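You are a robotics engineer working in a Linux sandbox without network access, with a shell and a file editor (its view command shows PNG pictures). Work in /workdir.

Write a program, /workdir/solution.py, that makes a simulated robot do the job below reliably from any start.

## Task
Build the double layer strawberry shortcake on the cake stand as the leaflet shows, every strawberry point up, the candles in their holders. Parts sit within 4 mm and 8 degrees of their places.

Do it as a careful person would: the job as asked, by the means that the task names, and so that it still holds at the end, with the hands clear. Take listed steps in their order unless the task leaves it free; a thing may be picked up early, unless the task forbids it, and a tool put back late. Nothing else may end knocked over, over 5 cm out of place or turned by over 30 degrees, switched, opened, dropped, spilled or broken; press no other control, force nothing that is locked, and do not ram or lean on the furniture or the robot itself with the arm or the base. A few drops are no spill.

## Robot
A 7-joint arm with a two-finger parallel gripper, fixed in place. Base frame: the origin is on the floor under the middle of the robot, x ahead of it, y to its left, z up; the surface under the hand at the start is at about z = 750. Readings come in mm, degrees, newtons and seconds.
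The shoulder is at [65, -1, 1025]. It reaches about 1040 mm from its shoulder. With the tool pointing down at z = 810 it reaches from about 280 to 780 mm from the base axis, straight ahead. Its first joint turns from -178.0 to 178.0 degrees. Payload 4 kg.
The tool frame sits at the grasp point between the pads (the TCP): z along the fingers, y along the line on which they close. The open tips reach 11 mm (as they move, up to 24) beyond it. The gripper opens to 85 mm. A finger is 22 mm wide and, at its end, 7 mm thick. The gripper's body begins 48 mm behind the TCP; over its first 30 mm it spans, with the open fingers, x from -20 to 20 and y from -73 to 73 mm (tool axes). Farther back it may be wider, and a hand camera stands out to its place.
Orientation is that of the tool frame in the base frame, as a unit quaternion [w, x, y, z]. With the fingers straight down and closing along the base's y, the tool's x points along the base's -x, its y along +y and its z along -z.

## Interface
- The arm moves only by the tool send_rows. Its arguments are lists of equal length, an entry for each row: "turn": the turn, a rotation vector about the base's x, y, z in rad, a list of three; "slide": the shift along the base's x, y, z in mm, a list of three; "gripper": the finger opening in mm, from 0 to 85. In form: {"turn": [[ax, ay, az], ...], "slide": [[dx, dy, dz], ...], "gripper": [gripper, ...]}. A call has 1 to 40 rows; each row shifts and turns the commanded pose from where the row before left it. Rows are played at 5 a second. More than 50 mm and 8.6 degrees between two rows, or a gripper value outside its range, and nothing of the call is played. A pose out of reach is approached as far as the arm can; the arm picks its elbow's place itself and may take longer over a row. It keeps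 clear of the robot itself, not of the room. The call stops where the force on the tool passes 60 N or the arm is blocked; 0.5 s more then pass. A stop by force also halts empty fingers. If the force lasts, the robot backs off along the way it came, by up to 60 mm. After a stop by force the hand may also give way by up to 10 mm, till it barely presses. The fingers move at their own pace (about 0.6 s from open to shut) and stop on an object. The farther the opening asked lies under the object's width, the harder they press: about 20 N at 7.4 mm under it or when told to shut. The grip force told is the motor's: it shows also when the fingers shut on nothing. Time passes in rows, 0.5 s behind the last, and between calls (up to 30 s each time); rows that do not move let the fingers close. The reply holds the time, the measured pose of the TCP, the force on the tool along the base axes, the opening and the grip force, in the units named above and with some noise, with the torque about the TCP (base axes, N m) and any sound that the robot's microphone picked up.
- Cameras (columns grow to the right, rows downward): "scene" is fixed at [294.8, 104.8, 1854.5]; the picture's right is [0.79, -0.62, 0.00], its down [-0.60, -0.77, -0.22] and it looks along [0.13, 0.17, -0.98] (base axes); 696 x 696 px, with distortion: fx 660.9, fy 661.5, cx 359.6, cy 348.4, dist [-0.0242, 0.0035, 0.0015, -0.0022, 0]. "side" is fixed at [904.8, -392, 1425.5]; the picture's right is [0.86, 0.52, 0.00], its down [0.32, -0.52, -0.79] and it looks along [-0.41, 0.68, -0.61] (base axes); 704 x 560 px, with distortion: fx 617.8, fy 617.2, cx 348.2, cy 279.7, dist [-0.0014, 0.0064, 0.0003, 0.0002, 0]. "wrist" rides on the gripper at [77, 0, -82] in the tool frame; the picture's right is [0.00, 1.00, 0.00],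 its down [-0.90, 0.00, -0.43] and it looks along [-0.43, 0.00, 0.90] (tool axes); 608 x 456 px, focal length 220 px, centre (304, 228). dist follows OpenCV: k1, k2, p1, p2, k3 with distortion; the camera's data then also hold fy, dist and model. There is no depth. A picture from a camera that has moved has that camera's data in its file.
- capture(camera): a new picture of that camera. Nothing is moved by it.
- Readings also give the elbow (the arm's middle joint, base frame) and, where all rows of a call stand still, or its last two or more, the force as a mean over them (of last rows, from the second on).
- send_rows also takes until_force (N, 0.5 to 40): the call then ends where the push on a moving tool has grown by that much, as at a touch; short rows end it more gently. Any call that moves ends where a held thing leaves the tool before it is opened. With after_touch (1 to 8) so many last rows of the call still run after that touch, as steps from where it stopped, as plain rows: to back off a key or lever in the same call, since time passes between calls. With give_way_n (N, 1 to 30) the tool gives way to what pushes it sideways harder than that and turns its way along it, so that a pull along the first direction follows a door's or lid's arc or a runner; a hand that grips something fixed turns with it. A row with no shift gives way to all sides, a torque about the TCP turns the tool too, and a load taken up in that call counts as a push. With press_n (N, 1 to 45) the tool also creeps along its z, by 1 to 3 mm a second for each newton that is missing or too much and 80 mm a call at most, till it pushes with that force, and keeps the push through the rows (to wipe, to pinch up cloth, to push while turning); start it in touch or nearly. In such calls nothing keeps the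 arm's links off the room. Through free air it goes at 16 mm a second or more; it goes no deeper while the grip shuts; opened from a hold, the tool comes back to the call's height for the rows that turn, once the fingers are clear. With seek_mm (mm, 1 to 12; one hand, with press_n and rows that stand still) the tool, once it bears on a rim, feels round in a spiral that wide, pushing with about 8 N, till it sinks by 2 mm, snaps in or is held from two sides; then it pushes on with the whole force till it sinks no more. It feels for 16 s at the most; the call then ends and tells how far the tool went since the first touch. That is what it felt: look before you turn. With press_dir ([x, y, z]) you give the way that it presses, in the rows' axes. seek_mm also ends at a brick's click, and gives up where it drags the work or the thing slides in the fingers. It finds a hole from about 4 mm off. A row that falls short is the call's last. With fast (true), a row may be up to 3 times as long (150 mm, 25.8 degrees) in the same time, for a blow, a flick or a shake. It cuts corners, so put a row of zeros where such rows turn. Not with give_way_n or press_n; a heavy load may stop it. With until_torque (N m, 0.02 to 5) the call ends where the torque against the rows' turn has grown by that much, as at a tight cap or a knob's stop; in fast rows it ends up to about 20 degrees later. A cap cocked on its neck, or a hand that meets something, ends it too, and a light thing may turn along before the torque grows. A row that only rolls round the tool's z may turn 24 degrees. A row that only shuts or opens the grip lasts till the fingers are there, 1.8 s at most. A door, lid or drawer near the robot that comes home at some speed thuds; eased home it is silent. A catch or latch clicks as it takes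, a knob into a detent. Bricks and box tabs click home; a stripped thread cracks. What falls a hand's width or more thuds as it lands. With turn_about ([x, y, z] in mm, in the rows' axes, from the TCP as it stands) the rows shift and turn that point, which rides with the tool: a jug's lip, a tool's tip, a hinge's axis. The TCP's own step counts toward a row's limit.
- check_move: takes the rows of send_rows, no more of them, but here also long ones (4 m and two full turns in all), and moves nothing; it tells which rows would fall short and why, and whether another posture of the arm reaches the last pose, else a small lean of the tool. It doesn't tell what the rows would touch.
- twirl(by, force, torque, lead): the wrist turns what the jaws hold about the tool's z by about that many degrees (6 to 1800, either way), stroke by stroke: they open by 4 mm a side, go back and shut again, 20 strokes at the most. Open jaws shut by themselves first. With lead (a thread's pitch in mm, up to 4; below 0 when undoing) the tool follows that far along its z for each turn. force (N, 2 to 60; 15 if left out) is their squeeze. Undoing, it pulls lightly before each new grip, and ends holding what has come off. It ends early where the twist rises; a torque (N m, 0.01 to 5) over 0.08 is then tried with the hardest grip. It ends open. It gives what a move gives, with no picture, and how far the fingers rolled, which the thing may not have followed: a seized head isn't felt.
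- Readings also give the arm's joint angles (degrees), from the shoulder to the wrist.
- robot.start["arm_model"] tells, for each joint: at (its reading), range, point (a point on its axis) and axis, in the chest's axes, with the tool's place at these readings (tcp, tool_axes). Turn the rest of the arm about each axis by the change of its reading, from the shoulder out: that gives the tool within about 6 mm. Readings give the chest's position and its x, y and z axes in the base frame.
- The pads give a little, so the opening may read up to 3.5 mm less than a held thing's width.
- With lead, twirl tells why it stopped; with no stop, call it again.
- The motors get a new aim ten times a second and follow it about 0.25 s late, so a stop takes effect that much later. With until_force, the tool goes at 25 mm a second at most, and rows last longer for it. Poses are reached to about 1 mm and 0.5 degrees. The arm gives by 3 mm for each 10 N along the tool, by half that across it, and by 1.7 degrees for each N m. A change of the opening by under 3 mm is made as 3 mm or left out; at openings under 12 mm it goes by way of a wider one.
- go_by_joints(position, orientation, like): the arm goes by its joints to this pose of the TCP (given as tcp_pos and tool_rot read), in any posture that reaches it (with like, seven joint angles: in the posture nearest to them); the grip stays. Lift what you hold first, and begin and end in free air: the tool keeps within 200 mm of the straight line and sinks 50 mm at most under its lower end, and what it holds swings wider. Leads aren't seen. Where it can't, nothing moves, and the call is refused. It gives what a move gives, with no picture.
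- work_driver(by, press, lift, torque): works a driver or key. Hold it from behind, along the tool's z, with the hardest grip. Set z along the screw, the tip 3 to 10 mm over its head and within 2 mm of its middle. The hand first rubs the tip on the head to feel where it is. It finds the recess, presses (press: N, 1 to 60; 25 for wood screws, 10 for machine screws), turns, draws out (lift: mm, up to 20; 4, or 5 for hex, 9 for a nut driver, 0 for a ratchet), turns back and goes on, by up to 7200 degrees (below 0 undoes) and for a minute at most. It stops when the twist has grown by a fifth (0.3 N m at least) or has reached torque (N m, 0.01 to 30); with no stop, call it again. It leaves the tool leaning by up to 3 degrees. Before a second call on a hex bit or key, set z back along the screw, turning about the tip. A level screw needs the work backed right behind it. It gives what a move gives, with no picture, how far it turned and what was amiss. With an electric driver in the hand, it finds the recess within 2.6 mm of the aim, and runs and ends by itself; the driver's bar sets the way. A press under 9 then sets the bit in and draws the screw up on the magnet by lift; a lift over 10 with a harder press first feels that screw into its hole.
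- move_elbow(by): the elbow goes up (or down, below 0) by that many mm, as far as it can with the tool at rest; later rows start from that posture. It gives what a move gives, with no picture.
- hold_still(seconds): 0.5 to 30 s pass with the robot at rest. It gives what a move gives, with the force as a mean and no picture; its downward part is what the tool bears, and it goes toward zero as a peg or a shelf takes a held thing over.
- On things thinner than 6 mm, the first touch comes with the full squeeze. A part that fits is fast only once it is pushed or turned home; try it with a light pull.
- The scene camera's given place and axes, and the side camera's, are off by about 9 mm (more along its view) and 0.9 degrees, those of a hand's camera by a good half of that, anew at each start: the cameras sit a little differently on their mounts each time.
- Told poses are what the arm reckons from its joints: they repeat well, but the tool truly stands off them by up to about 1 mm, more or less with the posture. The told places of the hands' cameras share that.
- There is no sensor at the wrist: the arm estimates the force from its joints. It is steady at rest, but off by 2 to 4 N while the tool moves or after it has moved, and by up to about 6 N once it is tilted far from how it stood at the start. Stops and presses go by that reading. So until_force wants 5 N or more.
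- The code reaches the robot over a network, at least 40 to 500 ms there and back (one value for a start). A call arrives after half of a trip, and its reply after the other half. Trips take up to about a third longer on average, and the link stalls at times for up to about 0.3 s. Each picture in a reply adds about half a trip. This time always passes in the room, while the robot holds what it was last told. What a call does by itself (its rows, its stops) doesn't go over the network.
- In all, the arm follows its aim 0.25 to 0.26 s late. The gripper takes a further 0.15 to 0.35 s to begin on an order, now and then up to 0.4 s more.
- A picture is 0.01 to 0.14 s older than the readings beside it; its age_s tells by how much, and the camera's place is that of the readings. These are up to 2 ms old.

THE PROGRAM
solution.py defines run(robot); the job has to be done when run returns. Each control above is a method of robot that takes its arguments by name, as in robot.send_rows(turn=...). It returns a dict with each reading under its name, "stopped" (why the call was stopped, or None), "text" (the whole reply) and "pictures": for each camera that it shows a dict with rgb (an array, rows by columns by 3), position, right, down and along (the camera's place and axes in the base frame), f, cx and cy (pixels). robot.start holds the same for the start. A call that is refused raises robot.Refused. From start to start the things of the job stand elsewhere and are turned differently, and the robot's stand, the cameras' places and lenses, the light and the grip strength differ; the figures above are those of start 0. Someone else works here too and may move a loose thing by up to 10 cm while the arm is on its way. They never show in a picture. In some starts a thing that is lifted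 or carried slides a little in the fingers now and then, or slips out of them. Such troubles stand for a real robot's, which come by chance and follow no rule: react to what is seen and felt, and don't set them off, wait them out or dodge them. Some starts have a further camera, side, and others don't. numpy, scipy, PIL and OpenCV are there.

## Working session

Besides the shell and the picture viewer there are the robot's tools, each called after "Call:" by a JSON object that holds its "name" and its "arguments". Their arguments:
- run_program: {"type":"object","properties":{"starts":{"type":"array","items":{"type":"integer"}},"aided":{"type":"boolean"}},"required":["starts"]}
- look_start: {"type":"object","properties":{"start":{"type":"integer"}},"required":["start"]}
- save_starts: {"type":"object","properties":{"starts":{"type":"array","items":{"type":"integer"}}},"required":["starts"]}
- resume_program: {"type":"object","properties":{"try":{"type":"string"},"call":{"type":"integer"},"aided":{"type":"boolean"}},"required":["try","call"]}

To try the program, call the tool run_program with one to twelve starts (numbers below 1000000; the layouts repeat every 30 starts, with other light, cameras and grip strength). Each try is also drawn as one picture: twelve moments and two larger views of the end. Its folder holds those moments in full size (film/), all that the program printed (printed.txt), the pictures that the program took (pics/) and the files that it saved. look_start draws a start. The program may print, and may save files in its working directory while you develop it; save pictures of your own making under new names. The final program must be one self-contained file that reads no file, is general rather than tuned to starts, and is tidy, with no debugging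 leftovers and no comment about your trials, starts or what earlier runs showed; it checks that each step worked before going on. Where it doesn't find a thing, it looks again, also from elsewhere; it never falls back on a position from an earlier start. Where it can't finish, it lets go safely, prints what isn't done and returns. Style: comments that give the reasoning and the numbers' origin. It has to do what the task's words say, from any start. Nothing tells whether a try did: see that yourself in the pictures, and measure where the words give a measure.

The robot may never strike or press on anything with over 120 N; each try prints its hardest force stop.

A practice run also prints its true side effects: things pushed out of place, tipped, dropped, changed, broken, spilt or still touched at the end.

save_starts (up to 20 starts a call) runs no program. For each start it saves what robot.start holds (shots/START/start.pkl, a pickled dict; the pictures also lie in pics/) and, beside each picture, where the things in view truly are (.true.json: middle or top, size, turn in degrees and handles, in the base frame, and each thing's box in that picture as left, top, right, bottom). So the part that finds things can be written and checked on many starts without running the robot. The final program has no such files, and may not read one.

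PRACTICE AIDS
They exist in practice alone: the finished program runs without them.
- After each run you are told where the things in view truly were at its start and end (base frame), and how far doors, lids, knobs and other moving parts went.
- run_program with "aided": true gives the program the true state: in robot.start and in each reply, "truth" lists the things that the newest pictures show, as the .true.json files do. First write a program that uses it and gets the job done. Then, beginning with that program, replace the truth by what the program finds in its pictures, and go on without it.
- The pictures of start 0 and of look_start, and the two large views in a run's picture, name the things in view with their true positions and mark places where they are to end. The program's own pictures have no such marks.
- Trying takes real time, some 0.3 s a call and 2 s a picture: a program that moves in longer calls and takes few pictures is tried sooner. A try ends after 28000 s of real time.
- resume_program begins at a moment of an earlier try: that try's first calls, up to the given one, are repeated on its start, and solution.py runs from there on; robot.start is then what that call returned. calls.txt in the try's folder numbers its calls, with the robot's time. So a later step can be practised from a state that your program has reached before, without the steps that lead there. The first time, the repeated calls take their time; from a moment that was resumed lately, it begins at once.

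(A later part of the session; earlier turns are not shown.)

```bash
cd /workdir; cat > dev/ds.py <<'E'
import pickle,glob,cv2,numpy as np
from PIL import Image, ImageDraw
RUNS=['runs/018_start1']+[f'runs/019_start{k}' for k in (2,3,4,5,6,7,11,13)]
def load(f):
    d=pickle.load(open(f,'rb')); d['pic']['rgb']=cv2.imdecode(d['png'],cv2.IMREAD_UNCHANGED); d['f']=f; return d
def files(run,tag): return sorted(glob.glob(f'{run}/[0-9][0-9][0-9]_{tag}.pkl'))
def sheet(ims,out,cols,sc=1.,labels=None):
    ims=[Image.fromarray(np.ascontiguousarray(i)).convert('RGB') for i in ims]
    ims=[i.resize((int(i.width*sc),int(i.height*sc)),Image.LANCZOS) for i in ims]
    if labels:
        for i,l in zip(ims,labels): ImageDraw.Draw(i).text((3,3),l,fill=(255,255,0))
    w=max(i.width for i in ims);h=max(i.height for i in ims)
    S=Image.new('RGB',(w*cols,h*((len(ims)+cols-1)//cols)))
    for k,i in enumerate(ims): S.paste(i,((k%cols)*w,(k//cols)*h))
    S.save(out)
if __name__=='__main__':
    import sys
    out,cols,sc,crop=sys.argv[1:5]; fs=sys.argv[5:]
    ims=[load(f)['pic']['rgb'] for f in fs]
    if crop!='-':
        x0,y0,x1,y1=map(int,crop.split(',')); ims=[i[y0:y1,x0:x1] for i in ims]
    sheet(ims,out,int(cols),float(sc),[f[5:-4] for f in fs])
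E
python dev/ds.py view/a.png 3 1 - runs/018_start1/*survey.pkl runs/019_start*/*survey.pkl; for s in 2 4 13 11; do echo == $s; cat runs/019_start$s/log.txt | cut -c1-170; done
```

```text
== 2
over t8 [426.4, 304.7, 1041.3] F [0.4, -1.3, -0.4] g 85.0 w 85.1 gf 0.1
bottom ([346.0, 597.0, 825.0], -34.0, 0) ([532.0, 380.0, 777.0], -44.0, 0)
pinched t59 [389.6, 530.1, 854.3] F [-1.6, -1.7, 0.9] g 19.0 w 20.7 gf 9.4
nose up t61 [390.9, 531.1, 862.0] F [-0.6, 1.5, -2.4] g 19.0 w 20.7 gf 6.4
([347.0, 597.0, 829.0], -34.0, 3)
dragged t68 [563.8, 306.0, 863.0] F [-0.5, 1.1, -3.5] g 19.0 w 20.7 gf 6.7
([531.0, 378.0, 828.0], -43.0, 4)
down t71 [564.1, 306.4, 852.0] F [1.6, 0.0, -1.6] g 19.0 w 20.7 gf 6.8
bottom ([531.0, 380.0, 821.0], -43.0, 0) ([532.0, 380.0, 777.0], -44.0, 0)
berry (26.8, 4.4) inhand [-0. -0. 16.] F 3.7 5.0 err [-0.6 -0.2  1. ] 0
berry (26.8, 5.0) inhand [ 0.  0. 17.] F 1.7 5.3 err [0.  0.3 1. ] 0
berry (26.8, 5.9) inhand [ 0. -0. 16.] F 0.2 5.7 err [ 0.2 -0.6  1. ] 0
berry (26.4, 3.7) inhand [ 1.  0. 18.] F 3.0 4.0 err [0.7 0.  1. ] 0
berry (26.4, 5.6) inhand [ 0. -0. 17.] F 1.0 5.6 err [0.6 0.2 1. ] 0
berry (26.8, 4.9) inhand [ 1. -1. 17.] F 2.5 5.4 err [-0.   0.7  1. ] 0
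  STOP stopped in row 4: the held thing left the tool; the commanded pose is now the measured one
berry (25.6, 2.0) inhand [-1. -0. 17.] F 0.1 1.6 err [-0.2  0.6  1. ] 0
berry (26.8, 6.1) inhand [-0. -0. 16.] F 0.9 6.4 err [ 0.3 -0.   1. ] 0
bottom ([531.0, 380.0, 821.0], -43.0, 0)
top ([753.0, 198.0, 816.0], -34.0, 0)
  STOP stopped in row 8: the held thing left the tool; the commanded pose is now the measured one
pinched t305 [763.7, 197.0, 853.1] F [0.5, -0.9, 3.9] g 47.5 w 49.2 gf 8.2
rolled ([736.0, 199.0, 840.0], -36.0, 25) [-18.   0.  33.] t309 [730.3, 199.8, 877.5] F [0.0, 1.1, -3.3] g 47.5 w 48.8 gf 7.3
lifted ([737.0, 199.0, 947.0], -37.0, 26) [-18.   0.  34.] t313 [730.3, 200.0, 984.9] F [1.3, 0.5, -4.1] g 47.5 w 48.8 gf 7.1
carried ([512.0, 384.0, 947.0], -46.0, 26) [-18.   0.  34.] t321 [505.8, 385.7, 984.5] F [-0.1, 1.1, -2.2] g 47.5 w 48.8 gf 7.3
landed ([531.0, 380.0, 883.0], -43.0, 0) [-19.   1.  35.] t328 [541.7, 378.0, 920.7] F [-0.9, -1.7, 0.4] g 47.5 w 48.8 gf 7.6
top ([531.0, 380.0, 883.0], -43.0, 0)
berry (27.2, 4.8) inhand [-0.  0. 16.] F 0.9 4.8 err [-0.7  0.1  1. ] 0
berry (26.4, 3.8) inhand [-0.  0. 16.] F 0.0 4.2 err [ 0.1 -0.1  1. ] 0
berry (26.8, 4.3) inhand [-0.  0. 17.] F 2.5 3.8 err [-0.2 -0.2  2. ] 6
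berry (26.0, 5.6) inhand [ 0. -0. 16.] F 1.6 5.3 err [-0.3 -0.1  1. ] 0
berry (26.8, 4.5) inhand [-1. -0. 17.] F 2.1 5.7 err [0.9 0.1 2. ] 7
BERRY NOT SEEN [677.55666539 -17.74270221 777.        ]
berry (26.0, 5.4) inhand [-23. -22.  91.] F 1.4 5.2 err [68.2 21.2  1. ] 0
top ([531.0, 380.0, 883.0], -43.0, 0)
candle t508 [368.2, 281.9, 857.1] F [0.4, -1.6, 0.9] g 4.0 w 8.0 gf 25.0
in t517 [549.8, 399.8, 951.5] F [0.0, 0.5, 0.1] g 4.0 w 8.0 gf 24.3
candle t534 [403.1, 246.7, 857.3] F [-1.5, 1.6, -1.6] g 4.0 w 8.0 gf 24.9
in t543 [505.0, 386.3, 952.3] F [-0.1, 0.6, 1.8] g 4.0 w 8.0 gf 25.6
candle t559 [439.6, 211.7, 858.1] F [0.8, -1.3, 0.2] g 4.0 w 8.0 gf 25.1
in t568 [539.3, 354.1, 951.7] F [1.3, 2.9, 1.8] g 4.0 w 8.0 gf 25.1
== 4
over t8 [439.2, 292.9, 1041.3] F [1.3, 0.2, -0.5] g 85.0 w 85.3 gf 0.1
bottom ([363.0, 584.0, 825.0], -35.0, 0) ([547.0, 365.0, 777.0], -45.0, 0)
pinched t61 [405.9, 516.1, 855.2] F [1.4, -0.3, 1.4] g 19.0 w 20.5 gf 8.9
nose up t62 [405.4, 517.4, 861.7] F [-0.6, 0.2, -3.5] g 19.0 w 20.5 gf 8.2
([362.0, 585.0, 828.0], -36.0, 3)
dragged t70 [577.8, 290.8, 863.0] F [0.1, 1.4, -1.7] g 19.0 w 20.5 gf 4.8
([545.0, 364.0, 827.0], -44.0, 4)
down t72 [578.0, 290.9, 852.3] F [0.8, -2.8, 1.2] g 19.0 w 20.5 gf 5.6
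bottom ([545.0, 365.0, 821.0], -44.0, 0) ([547.0, 365.0, 777.0], -45.0, 0)
pinched t96 [513.5, 438.4, 850.8] F [-0.8, 1.2, 1.3] g 19.0 w 20.5 gf 6.2
down t100 [516.3, 439.0, 851.5] F [0.2, 0.1, -1.4] g 19.0 w 20.5 gf 6.7
bottom ([546.0, 364.0, 821.0], -45.0, 0) ([547.0, 365.0, 777.0], -45.0, 0)
berry (25.2, 0.1) inhand [-105. -106.  141.] F 1.0 0.2 err [   0.3 -177.3  -62. ] 0
berry (26.3, 6.4) inhand [-0. -1. 18.] F 1.4 6.6 err [0. 0. 1.] 0
berry (26.6, 4.3) inhand [ 1. -0. 17.] F 1.2 4.3 err [-0.7  0.3  1. ] 0
  STOP stopped in row 4: the held thing left the tool; the commanded pose is now the measured one
berry (25.2, 0.9) inhand [ 1. -0. 17.] F 0.8 1.4 err [1. 0. 1.] 0
  STOP stopped in row 4: the held thing left the tool; the commanded pose is now the measured one
berry (25.9, 2.2) inhand [-0. -0. 18.] F 0.8 2.1 err [-1.3  0.3  1. ] 0
berry (26.6, 5.2) inhand [-1. -0. 17.] F 2.0 5.1 err [-1.  0.  1.] 0
berry (26.6, 7.1) inhand [ 0. -0. 17.] F 1.9 6.0 err [-0.3  0.7  1. ] 0
berry (27.4, 4.9) inhand [-1. -0. 16.] F 0.5 4.6 err [-1.  0.  1.] 0
bottom ([546.0, 364.0, 821.0], -45.0, 0)
top ([766.0, 181.0, 816.0], -35.0, 0)
  STOP stopped in row 8: the held thing left the tool; the commanded pose is now the measured one
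  STOP stopped in row 8: the held thing left the tool; the commanded pose is now the measured one
pinched t341 [777.2, 180.5, 852.0] F [-1.0, -1.1, -0.1] g 47.5 w 49.3 gf 6.7
rolled ([749.0, 181.0, 841.0], -36.0, 25) [-18.   2.  33.] t346 [742.6, 183.1, 878.2] F [0.5, -2.0, -3.4] g 47.5 w 49.3 gf 6.5
lifted ([750.0, 182.0, 946.0], -36.0, 26) [-18.   1.  35.] t350 [743.1, 183.2, 984.5] F [-0.4, -3.0, -4.6] g 47.5 w 49.3 gf 6.1
carried ([526.0, 368.0, 946.0], -45.0, 26) [-19.   1.  34.] t358 [520.3, 370.9, 984.7] F [0.4, -1.1, -4.0] g 47.5 w 49.3 gf 6.2
landed ([545.0, 363.0, 883.0], -42.0, 0) [-19.   1.  36.] t365 [555.7, 361.2, 921.8] F [-2.7, -0.9, 2.9] g 47.5 w 49.3 gf 6.6
nudged ([546.0, 363.0, 882.0], -41.0, 0) [-20.   2.  37.] t370 [557.2, 361.7, 922.6] F [-1.5, 1.4, 3.8] g 47.5 w 49.3 gf 7.3
nudged ([545.0, 365.0, 883.0], -45.0, 0) [-20.   2.  36.] t374 [557.1, 362.4, 922.0] F [-2.4, -0.6, 2.5] g 47.5 w 49.0 gf 7.6
top ([545.0, 365.0, 883.0], -45.0, 0)
berry (26.6, 5.7) inhand [-0. -0. 17.] F 1.7 5.7 err [-0.9 -0.1  2. ] 9
  STOP stopped in row 4: the held thing left the tool; the commanded pose is now the measured one
berry (24.8, 0.4) inhand [-1. -1. 17.] F 0.6 0.4 err [-0.5 -0.6  1. ] 0
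berry (26.6, 5.0) inhand [-1. -1. 17.] F 0.4 4.4 err [-0.6 -0.5  1. ] 2
  STOP stopped in row 4: the held thing left the tool; the commanded pose is now the measured one
berry (25.6, 0.0) inhand [ 59.  69. 106.] F -0.4 0.0 err [ -3.1   2.1 -70. ] 0
berry (26.6, 6.3) inhand [ 0.  0. 17.] F 2.8 6.4 err [-0.5 -0.4  1. ] 0
MOVED 72.72076379225521 ([633.0, 15.0, 777.0], 111.0, 0)
  STOP stopped in row 4: the held thing left the tool; the commanded pose is now the measured one
berry (24.8, 0.1) inhand [-24. -24.  92.] F 0.5 0.1 err [68.6 19.5  2. ] 7
top ([545.0, 365.0, 883.0], -45.0, 0)
candle t564 [380.8, 269.5, 857.4] F [-0.4, -1.3, 0.2] g 4.0 w 7.6 gf 29.5
in t574 [563.9, 383.7, 952.7] F [-1.0, 0.9, 1.1] g 4.0 w 7.6 gf 29.4
candle t591 [415.9, 234.5, 856.6] F [-1.0, 0.9, -1.1] g 4.0 w 7.9 gf 29.7
in t601 [519.1, 372.1, 952.1] F [-1.5, 1.1, 0.8] g 4.0 w 7.6 gf 29.7
candle t618 [451.3, 198.8, 857.5] F [0.3, 0.0, -0.1] g 4.0 w 7.6 gf 29.8
in t628 [552.6, 339.1, 952.7] F [2.2, 1.2, 1.3] g 4.0 w 7.6 gf 29.7
== 13
over t8 [439.5, 293.0, 1041.9] F [-1.2, 0.7, -0.8] g 85.0 w 85.1 gf 0.0
bottom ([363.0, 584.0, 825.0], -35.0, 0) ([547.0, 365.0, 777.0], -45.0, 0)
pinched t62 [406.1, 516.4, 853.9] F [0.4, -0.9, 2.3] g 19.0 w 20.9 gf 7.6
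nose up t63 [405.6, 517.0, 862.8] F [0.6, 1.0, -3.3] g 19.0 w 20.5 gf 6.5
([363.0, 584.0, 829.0], -35.0, 3)
dragged t71 [577.4, 291.2, 861.3] F [-0.7, 2.3, -1.9] g 19.0 w 20.5 gf 6.2
([544.0, 364.0, 827.0], -43.0, 3)
down t74 [577.7, 291.1, 851.8] F [0.9, -0.6, -1.2] g 19.0 w 20.5 gf 6.4
bottom ([545.0, 364.0, 821.0], -43.0, 0) ([547.0, 365.0, 777.0], -45.0, 0)
pinched t97 [511.7, 436.6, 851.3] F [0.9, 1.7, 0.3] g 19.0 w 20.5 gf 6.9
down t101 [515.5, 439.5, 852.6] F [-1.0, 2.9, -1.7] g 19.0 w 20.5 gf 6.3
bottom ([547.0, 366.0, 821.0], -45.0, 0) ([547.0, 365.0, 777.0], -45.0, 0)
berry (27.0, 4.7) inhand [-1. -0. 15.] F 0.6 4.3 err [-1.7 -0.3  1. ] 0
berry (27.0, 4.7) inhand [-0.  0. 17.] F 0.9 4.4 err [ 0. -1.  1.] 0
berry (26.2, 6.2) inhand [-0. -0. 17.] F 1.4 6.5 err [0.3 0.3 1. ] 0
berry (26.2, 3.4) inhand [-1.  0. 17.] F 0.8 4.1 err [-1.  1.  1.] 0
berry (26.2, 5.4) inhand [ 0. -0. 18.] F 0.5 4.4 err [-0.3  0.3  1. ] 0
berry (27.0, 4.8) inhand [-1. -0. 17.] F 1.6 4.9 err [0. 0. 1.] 0
berry (27.0, 6.9) inhand [-1. -0. 17.] F -0.2 6.5 err [-0.3  0.7  1. ] 0
berry (27.4, 5.3) inhand [ 0.  0. 17.] F 0.3 5.1 err [-1.  0.  1.] 0
bottom ([547.0, 366.0, 821.0], -45.0, 0)
top ([767.0, 181.0, 816.0], -35.0, 0)
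pinched t353 [777.9, 179.6, 851.4] F [-0.4, 0.0, 0.1] g 47.5 w 48.3 gf 5.2
  STOP stopped in row 6: the held thing left the tool; the commanded pose is now the measured one
rolled ([764.0, 182.0, 821.0], -35.0, 5) [-19.  -0.  33.] t356 [772.3, 181.1, 857.7] F [0.4, 0.4, -1.7] g 47.5 w 48.3 gf 5.4
lifted ([771.0, 179.0, 938.0], -31.0, 26) [-14.   2.  43.] t361 [772.6, 180.8, 983.0] F [-1.6, -0.4, -5.1] g 47.5 w 48.3 gf 5.1
carried ([644.0, 273.0, 845.0], -27.0, 42) [ 28.  65. 199.] t370 [521.3, 373.2, 985.4] F [-0.8, -0.3, -0.1] g 47.5 w 46.7 gf 0.1
landed ([644.0, 273.0, 845.0], -27.0, 42) [89. 64. 95.] t377 [557.3, 362.1, 918.9] F [-0.8, 0.9, 0.5] g 47.5 w 46.7 gf 0.2
top ([644.0, 273.0, 845.0], -27.0, 42)
berry (27.0, 5.4) inhand [-0.  1. 18.] F -1.0 5.4 err [  15.8  -17.3 -106. ] 84
  SHORT [686.2 302.5 975.9] [704.38428089 312.21401052 962.        ] [25.8, 68.7, -19.7, 2.3, 20.5, 107.7, -71.6]
  SHORT [702.2 310.9 927.2] [ 587.29369161  248.96145623 1005.87485457] [25.9, 72.0, -10.6, 3.5, 11.5, 102.8, -71.5]
berry (27.4, 5.3) inhand [ 0. -0. 17.] F -1.3 4.6 err [-82.4  53.8 -70. ] 0
  SHORT [701.4 310.2 938.1] [650.  81. 864.] [26.0, 71.7, -10.6, 2.0, 11.5, 104.1, -71.3]
  STOP stopped in row 3: the held thing left the tool; the commanded pose is now the measured one
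berry (24.7, 0.2) inhand [-51. -53. 160.] F 4.4 0.6 err [-17.2  20.1 -70. ] 0
  STOP stopped in row 3: the held thing left the tool; the commanded pose is now the measured one
berry (24.3, 0.0) inhand [-50. -54. 160.] F 5.8 0.6 err [ 20.2   5.3 -70. ] 0
berry (27.0, 6.0) inhand [-0. -0. 18.] F 0.2 5.8 err [-36.6  56.2 -70. ] 0
MOVED 72.76709743043853 ([632.0, 14.0, 777.0], 111.0, 0)
berry (25.5, 1.7) inhand [ 1. -0. 17.] F 0.5 1.7 err [  82.2   14.9 -108. ] 115
top ([648.0, 268.0, 843.0], -26.0, 39)
candle t576 [380.8, 269.6, 856.9] F [-0.6, 1.9, -0.7] g 4.0 w 8.0 gf 14.3
in t590 [660.1, 292.7, 952.4] F [0.1, 2.1, 0.0] g 4.0 w 8.0 gf 14.7
candle t609 [416.0, 234.3, 857.2] F [-1.0, 1.2, -0.8] g 4.0 w 8.0 gf 34.5
in t619 [621.4, 266.4, 951.5] F [0.1, 1.4, 0.7] g 4.0 w 8.0 gf 34.6
candle t637 [451.8, 199.3, 857.3] F [-0.6, 1.2, -2.3] g 4.0 w 8.0 gf 33.2
in t647 [663.0, 245.8, 952.0] F [-1.2, 1.4, -0.3] g 4.0 w 8.0 gf 33.1
== 11
over t6 [439.4, 292.9, 1041.5] F [-2.3, 0.3, 1.8] g 85.0 w 85.1 gf 0.1
bottom ([363.0, 584.0, 825.0], -35.0, 0) ([547.0, 365.0, 777.0], -45.0, 0)
pinched t61 [405.9, 516.4, 854.9] F [-1.8, -0.8, 2.7] g 19.0 w 20.0 gf 8.3
nose up t63 [405.8, 517.2, 862.6] F [-1.8, 2.5, -1.9] g 19.0 w 20.0 gf 7.7
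([363.0, 584.0, 829.0], -36.0, 3)
dragged t71 [576.9, 291.0, 861.0] F [-2.2, 1.1, -1.4] g 19.0 w 20.0 gf 7.5
([546.0, 364.0, 827.0], -46.0, 3)
down t74 [578.5, 290.3, 851.8] F [-1.1, -0.2, 1.4] g 19.0 w 20.0 gf 6.7
bottom ([547.0, 364.0, 821.0], -45.0, 0) ([547.0, 365.0, 777.0], -45.0, 0)
berry (26.8, 5.1) inhand [-1. -0. 18.] F 2.1 5.4 err [-0.7 -0.3  1. ] 0
berry (26.8, 4.7) inhand [-1. -1. 17.] F 0.6 4.2 err [ 0. -1.  1.] 0
berry (26.4, 7.1) inhand [-0. -0. 17.] F 3.6 7.2 err [-0.7  0.3  1. ] 0
berry (26.0, 4.6) inhand [-1. -0. 17.] F 2.8 5.1 err [-1. -1.  1.] 0
berry (26.4, 5.1) inhand [ 0. -1. 16.] F 3.6 4.5 err [-0.3  0.3  1. ] 0
berry (26.4, 7.8) inhand [-1.  0. 17.] F 3.0 8.1 err [-1.  0.  1.] 0
berry (26.8, 5.6) inhand [-1.  0. 17.] F 1.3 5.6 err [-1.3  0.7  1. ] 0
berry (26.8, 7.3) inhand [-0. -1. 17.] F 2.4 7.1 err [0. 0. 1.] 0
bottom ([547.0, 364.0, 821.0], -45.0, 0)
top ([767.0, 181.0, 816.0], -35.0, 0)
  STOP stopped in row 6: the held thing left the tool; the commanded pose is now the measured one
  STOP stopped in row 7: the held thing left the tool; the commanded pose is now the measured one
pinched t330 [777.4, 181.9, 852.2] F [0.6, -1.2, 5.5] g 47.5 w 49.3 gf 7.8
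  STOP stopped in row 19: the held thing left the tool; the commanded pose is now the measured one
rolled ([757.0, 180.0, 816.0], -29.0, 0) [-28.   2.  55.] t336 [745.0, 183.0, 876.6] F [-0.7, 0.4, 2.2] g 47.5 w 47.5 gf 1.2
lifted ([757.0, 180.0, 816.0], -29.0, 0) [-94.   1. 140.] t341 [744.3, 182.6, 984.4] F [-1.4, -1.2, 1.6] g 47.5 w 47.5 gf 0.1
carried ([757.0, 180.0, 816.0], -29.0, 0) [114. 125. 302.] t349 [521.8, 370.6, 983.5] F [1.0, -1.9, 2.0] g 47.5 w 47.5 gf 0.1
landed ([757.0, 180.0, 816.0], -29.0, 0) [213. 124. 150.] t357 [557.2, 361.8, 918.6] F [-1.5, -0.4, 2.3] g 47.5 w 47.5 gf 0.0
top ([757.0, 180.0, 816.0], -29.0, 0)
  SHORT [754.  157.2 989.9] [819.97261891 145.09370734 962.        ] [12.4, 67.0, 18.2, 2.2, -19.4, 105.5, 24.1]
  SHORT [758.8 154.7 982.8] [819.97261891 145.09370734 927.5       ] [12.3, 67.6, 20.4, 2.1, -21.4, 104.7, 24.2]
berry (26.8, 7.2) inhand [ 1.  0. 17.] F 0.0 7.2 err [-78.   -5.1 -69. ] 115
  SHORT [749.2 187.9 990.3] [818.71604565 217.08274139 962.        ] [16.6, 66.7, 28.0, 2.6, -25.7, 105.0, -32.8]
  SHORT [753.5 190.7 985.7] [818.71604565 217.08274139 927.5       ] [16.7, 67.4, 32.3, 1.8, -30.0, 104.6, -33.0]
  SHORT [737.9 183.3 989.6] [ 697.07960342  165.75208536 1005.87485457] [16.1, 66.9, 37.2, 2.0, -36.0, 107.9, -24.7]
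berry (26.8, 5.4) inhand [ 1. -0. 18.] F 2.8 5.6 err [-69.7 -47.1 -67. ] 92
  SHORT [720.9 201.8 991. ] [755.74342674 251.98903405 962.        ] [17.9, 66.6, 41.6, 2.1, -40.8, 110.0, -7.9]
  SHORT [725.5 210.7 978.5] [755.74342674 251.98903405 927.5       ] [18.7, 67.8, 51.2, 1.9, -50.3, 108.9, -8.7]
berry (26.0, 6.8) inhand [ 0.  0. 18.] F 1.3 6.4 err [-27.7 -42.  -65. ] 7
berry (26.8, 5.8) inhand [ 0.  1. 17.] F 1.4 6.5 err [ -0.   -3.9 -63. ] 22
berry (26.4, 4.0) inhand [-1.  0. 19.] F 2.7 4.4 err [  1.7   4.1 -63. ] 20
BERRY NOT SEEN [685.59292911 -35.22243815 777.        ]
  SHORT [747.9 115.5 976.2] [758.25657326 108.01096595 962.        ] [10.9, 67.9, 60.1, 2.4, -59.3, 109.1, -5.8]
  SHORT [757.2 108.2 960.3] [ 697.07960342  165.75208536 1005.87485457] [10.2, 69.3, 64.1, 2.0, -63.3, 107.6, -5.2]
berry (26.8, 4.3) inhand [-32.  19. 156.] F 1.0 5.0 err [-16.3  32.  -69. ] 115
top ([757.0, 180.0, 816.0], -29.0, 0)
  SHORT [754.9 108.3 968.7] [380.82990642 269.54058454 877.        ] [10.1, 68.6, 63.9, 1.7, -63.2, 108.2, -5.4]
candle t544 [380.9, 269.9, 857.5] F [-2.8, 0.8, 1.2] g 4.0 w 4.4 gf 0.1
  SHORT [ 690.4  216.5 1034.2] [770.08985975 203.61473209 976.        ] [20.7, 62.8, 60.1, 3.1, -58.7, 114.9, -6.6]
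  SHORT [ 693.9  215.4 1029.7] [770.08985975 203.61473209 974.        ] [20.3, 63.2, 59.9, 2.7, -58.8, 114.5, -6.7]
  SHORT [ 713.   211.  1004.5] [770.08985975 203.61473209 952.        ] [19.6, 65.8, 84.9, 1.7, -84.0, 112.2, -6.6]
in t559 [713.0, 211.0, 1004.5] F [-1.0, -0.6, 2.5] g 4.0 w 4.4 gf 0.0
  SHORT [ 715.2  209.9 1004.6] [ 770.08985975  203.61473209 1016.        ] [19.4, 65.8, 84.9, 1.6, -84.1, 111.8, -6.5]
  SHORT [ 714.   209.6 1012.4] [416.18524548 234.18524548 877.        ] [19.5, 65.1, 84.9, 1.6, -84.0, 112.1, -6.6]
candle t580 [416.2, 234.1, 856.8] F [-1.1, 1.0, 0.6] g 4.0 w 2.9 gf 0.0
  SHORT [ 699.8  184.5 1034.4] [730.00411223 179.52878503 976.        ] [18.4, 63.2, 85.4, 3.0, -83.8, 115.9, -1.9]
in t591 [731.0, 180.0, 952.5] F [0.1, 0.3, 1.4] g 4.0 w 3.3 gf 0.0
  SHORT [729.4 179.4 976.3] [ 730.00411223  179.52878503 1016.        ] [17.1, 68.4, 101.3, 2.3, -100.5, 111.0, -1.5]
  SHORT [728.2 179.  983.3] [451.54058454 198.82990642 877.        ] [17.0, 67.8, 101.1, 1.9, -100.4, 111.3, -1.7]
candle t612 [452.0, 199.4, 857.1] F [0.5, -1.0, 1.5] g 4.0 w 4.0 gf 0.0
  SHORT [ 702.5  165.2 1034.2] [770.90602802 156.85648288 976.        ] [16.1, 63.0, 70.3, 2.2, -69.0, 116.1, -1.3]
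  SHORT [ 710.6  163.5 1024.9] [770.90602802 156.85648288 974.        ] [15.7, 63.9, 71.0, 1.9, -69.8, 114.8, -0.8]
  SHORT [ 725.4  160.5 1002.3] [770.90602802 156.85648288 952.        ] [15.6, 66.1, 91.9, 2.2, -90.9, 112.6, -0.4]
in t626 [725.4, 160.5, 1002.3] F [-1.1, -0.2, 0.6] g 4.0 w 4.0 gf 0.0
  SHORT [ 725.9  160.6 1002.1] [ 770.90602802  156.85648288 1016.        ] [15.5, 66.1, 91.9, 2.0, -91.1, 112.6, -0.5]
  SHORT [ 724.7  160.6 1008.8] [ 697.07960342  165.75208536 1005.87485457] [15.5, 65.5, 91.8, 2.1, -90.8, 112.8, -0.4]
```

View /workdir/view/a.png

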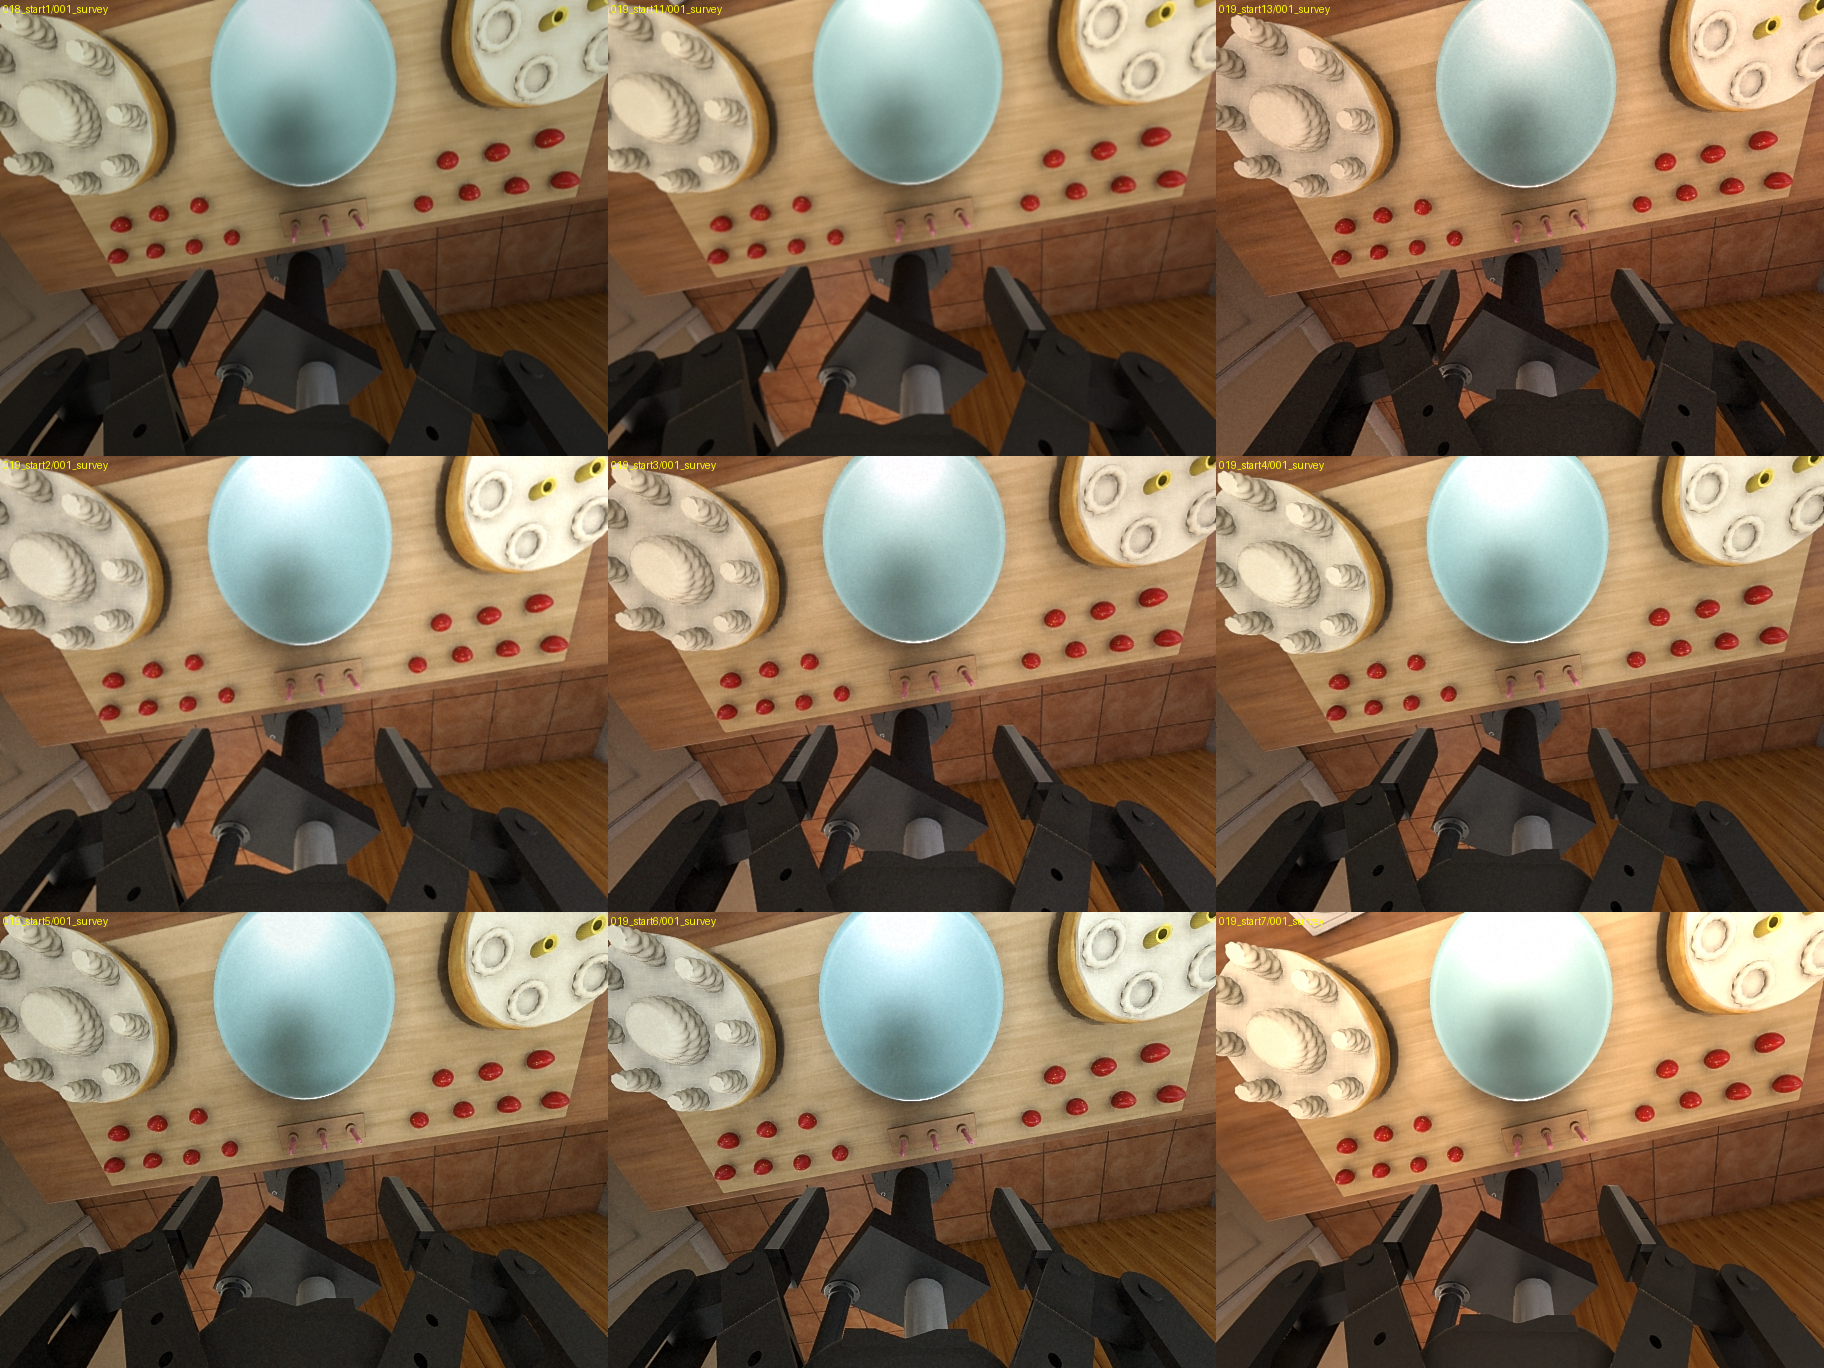

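```bash
cd /workdir; for r in runs/018_start1 runs/019_start{2,3,4,5,6,7,11,13}; do echo $r; grep -E "^candle" $r/log.txt | awk '{printf "%s/%s ", $(NF-2), $NF}'; echo; grep -E "^berry" $r/log.txt | sed -E 's/berry \(([0-9.]+), ([0-9.]+)\).*/\1:\2/' | tr '\n' ' '; echo; grep -E "^pinched" $r/log.txt | awk '{printf "%s/%s ", $(NF-2), $NF}'; echo; done; cat runs/019_start2/printed.txt | head; head -30 runs/019_start2/calls.txt
```

```text
runs/018_start1



runs/019_start2
8.0/25.0 8.0/24.9 8.0/25.1 
26.8:4.4 26.8:5.0 26.8:5.9 26.4:3.7 26.4:5.6 26.8:4.9 25.6:2.0 26.8:6.1 27.2:4.8 26.4:3.8 26.8:4.3 26.0:5.6 26.8:4.5 26.0:5.4 
20.7/9.4 49.2/8.2 
runs/019_start3
8.1/21.4 7.6/21.3 8.1/22.2 
26.9:4.4 26.9:5.0 26.5:4.7 24.8:0.3 26.9:3.5 26.5:5.3 27.1:4.1 27.1:4.1 27.1:4.0 27.1:4.9 26.5:5.5 26.5:3.7 26.9:5.1 26.5:4.4 
20.7/7.8 20.7/6.8 49.7/7.3 
runs/019_start4
7.6/29.5 7.9/29.7 7.6/29.8 
25.2:0.1 26.3:6.4 26.6:4.3 25.2:0.9 25.9:2.2 26.6:5.2 26.6:7.1 27.4:4.9 26.6:5.7 24.8:0.4 26.6:5.0 25.6:0.0 26.6:6.3 24.8:0.1 
20.5/8.9 20.5/6.2 49.3/6.7 
runs/019_start5
8.1/18.1 8.1/7.8 8.1/18.6 
27.3:3.8 27.3:2.8 26.7:3.4 26.7:2.3 26.7:2.8 26.7:3.9 27.3:3.2 27.3:4.1 27.3:3.4 27.3:4.2 26.7:4.2 26.7:2.8 27.3:3.0 26.4:3.1 
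21.6/6.6 21.3/6.5 50.4/7.1 
runs/019_start6
8.1/7.9 7.5/18.9 8.1/7.2 
27.2:3.6 26.8:3.7 27.2:2.5 26.4:2.9 26.8:3.5 26.8:4.1 27.2:3.5 27.2:3.7 24.8:0.0 27.2:4.2 26.8:3.3 26.8:2.8 27.2:2.9 27.2:4.5 
21.6/7.1 49.7/7.8 
runs/019_start7
7.5/30.5 7.5/32.5 7.5/32.7 
26.7:4.3 26.4:6.5 26.4:4.3 25.5:3.5 26.4:6.2 26.7:5.0 27.3:4.5 26.7:6.1 24.9:0.2 26.7:5.0 26.4:7.1 26.4:4.0 26.7:5.1 26.4:3.7 
20.4/9.0 48.9/6.9 
runs/019_start11
4.4/0.1 2.9/0.0 4.0/0.0 
26.8:5.1 26.8:4.7 26.4:7.1 26.0:4.6 26.4:5.1 26.4:7.8 26.8:5.6 26.8:7.3 26.8:7.2 26.8:5.4 26.0:6.8 26.8:5.8 26.4:4.0 26.8:4.3 
20.0/8.3 49.3/7.8 
runs/019_start13
8.0/14.3 8.0/34.5 8.0/33.2 
27.0:4.7 27.0:4.7 26.2:6.2 26.2:3.4 26.2:5.4 27.0:4.8 27.0:6.9 27.4:5.3 27.0:5.4 27.4:5.3 24.7:0.2 24.3:0.0 27.0:6.0 25.5:1.7 
20.9/7.6 20.5/6.9 48.3/5.2 
1 7.7 s go_by_joints
2 7.8 s capture
3 11.2 s send_rows
4 11.4 s capture
5 14.2 s send_rows
6 14.4 s capture
7 20.4 s send_rows
8 20.6 s capture
9 23.1 s send_rows
10 23.3 s capture
11 31.1 s send_rows
12 31.2 s capture
13 33.8 s send_rows
14 34.0 s capture
15 40.2 s send_rows
16 40.4 s capture
17 43.5 s send_rows
18 43.7 s capture
19 47.7 s send_rows
20 47.9 s capture
21 50.2 s send_rows
22 53.4 s send_rows
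23 56.0 s send_rows
24 58.7 s send_rows
25 60.9 s send_rows
26 61.1 s capture
27 68.5 s send_rows
28 68.7 s capture
29 70.6 s send_rows
30 72.7 s send_rowsgrep: runs/018_start1/log.txt: No such file or directory
grep: runs/018_start1/log.txt: No such file or directory
grep: runs/018_start1/log.txt: No such file or directory
```

```bash
cd /workdir; python dev/ds.py view/a.png 4 1.5 154,100,454,400 $(for r in runs/018_start1 runs/019_start2 runs/019_start5; do ls $r/*_candle.pkl | head -1;  ls $r/*_candle_held.pkl | head -1; ls $r/*_candle_over.pkl | tail -1; ls $r/*_end.pkl; done)
```

```text
(no output)
```

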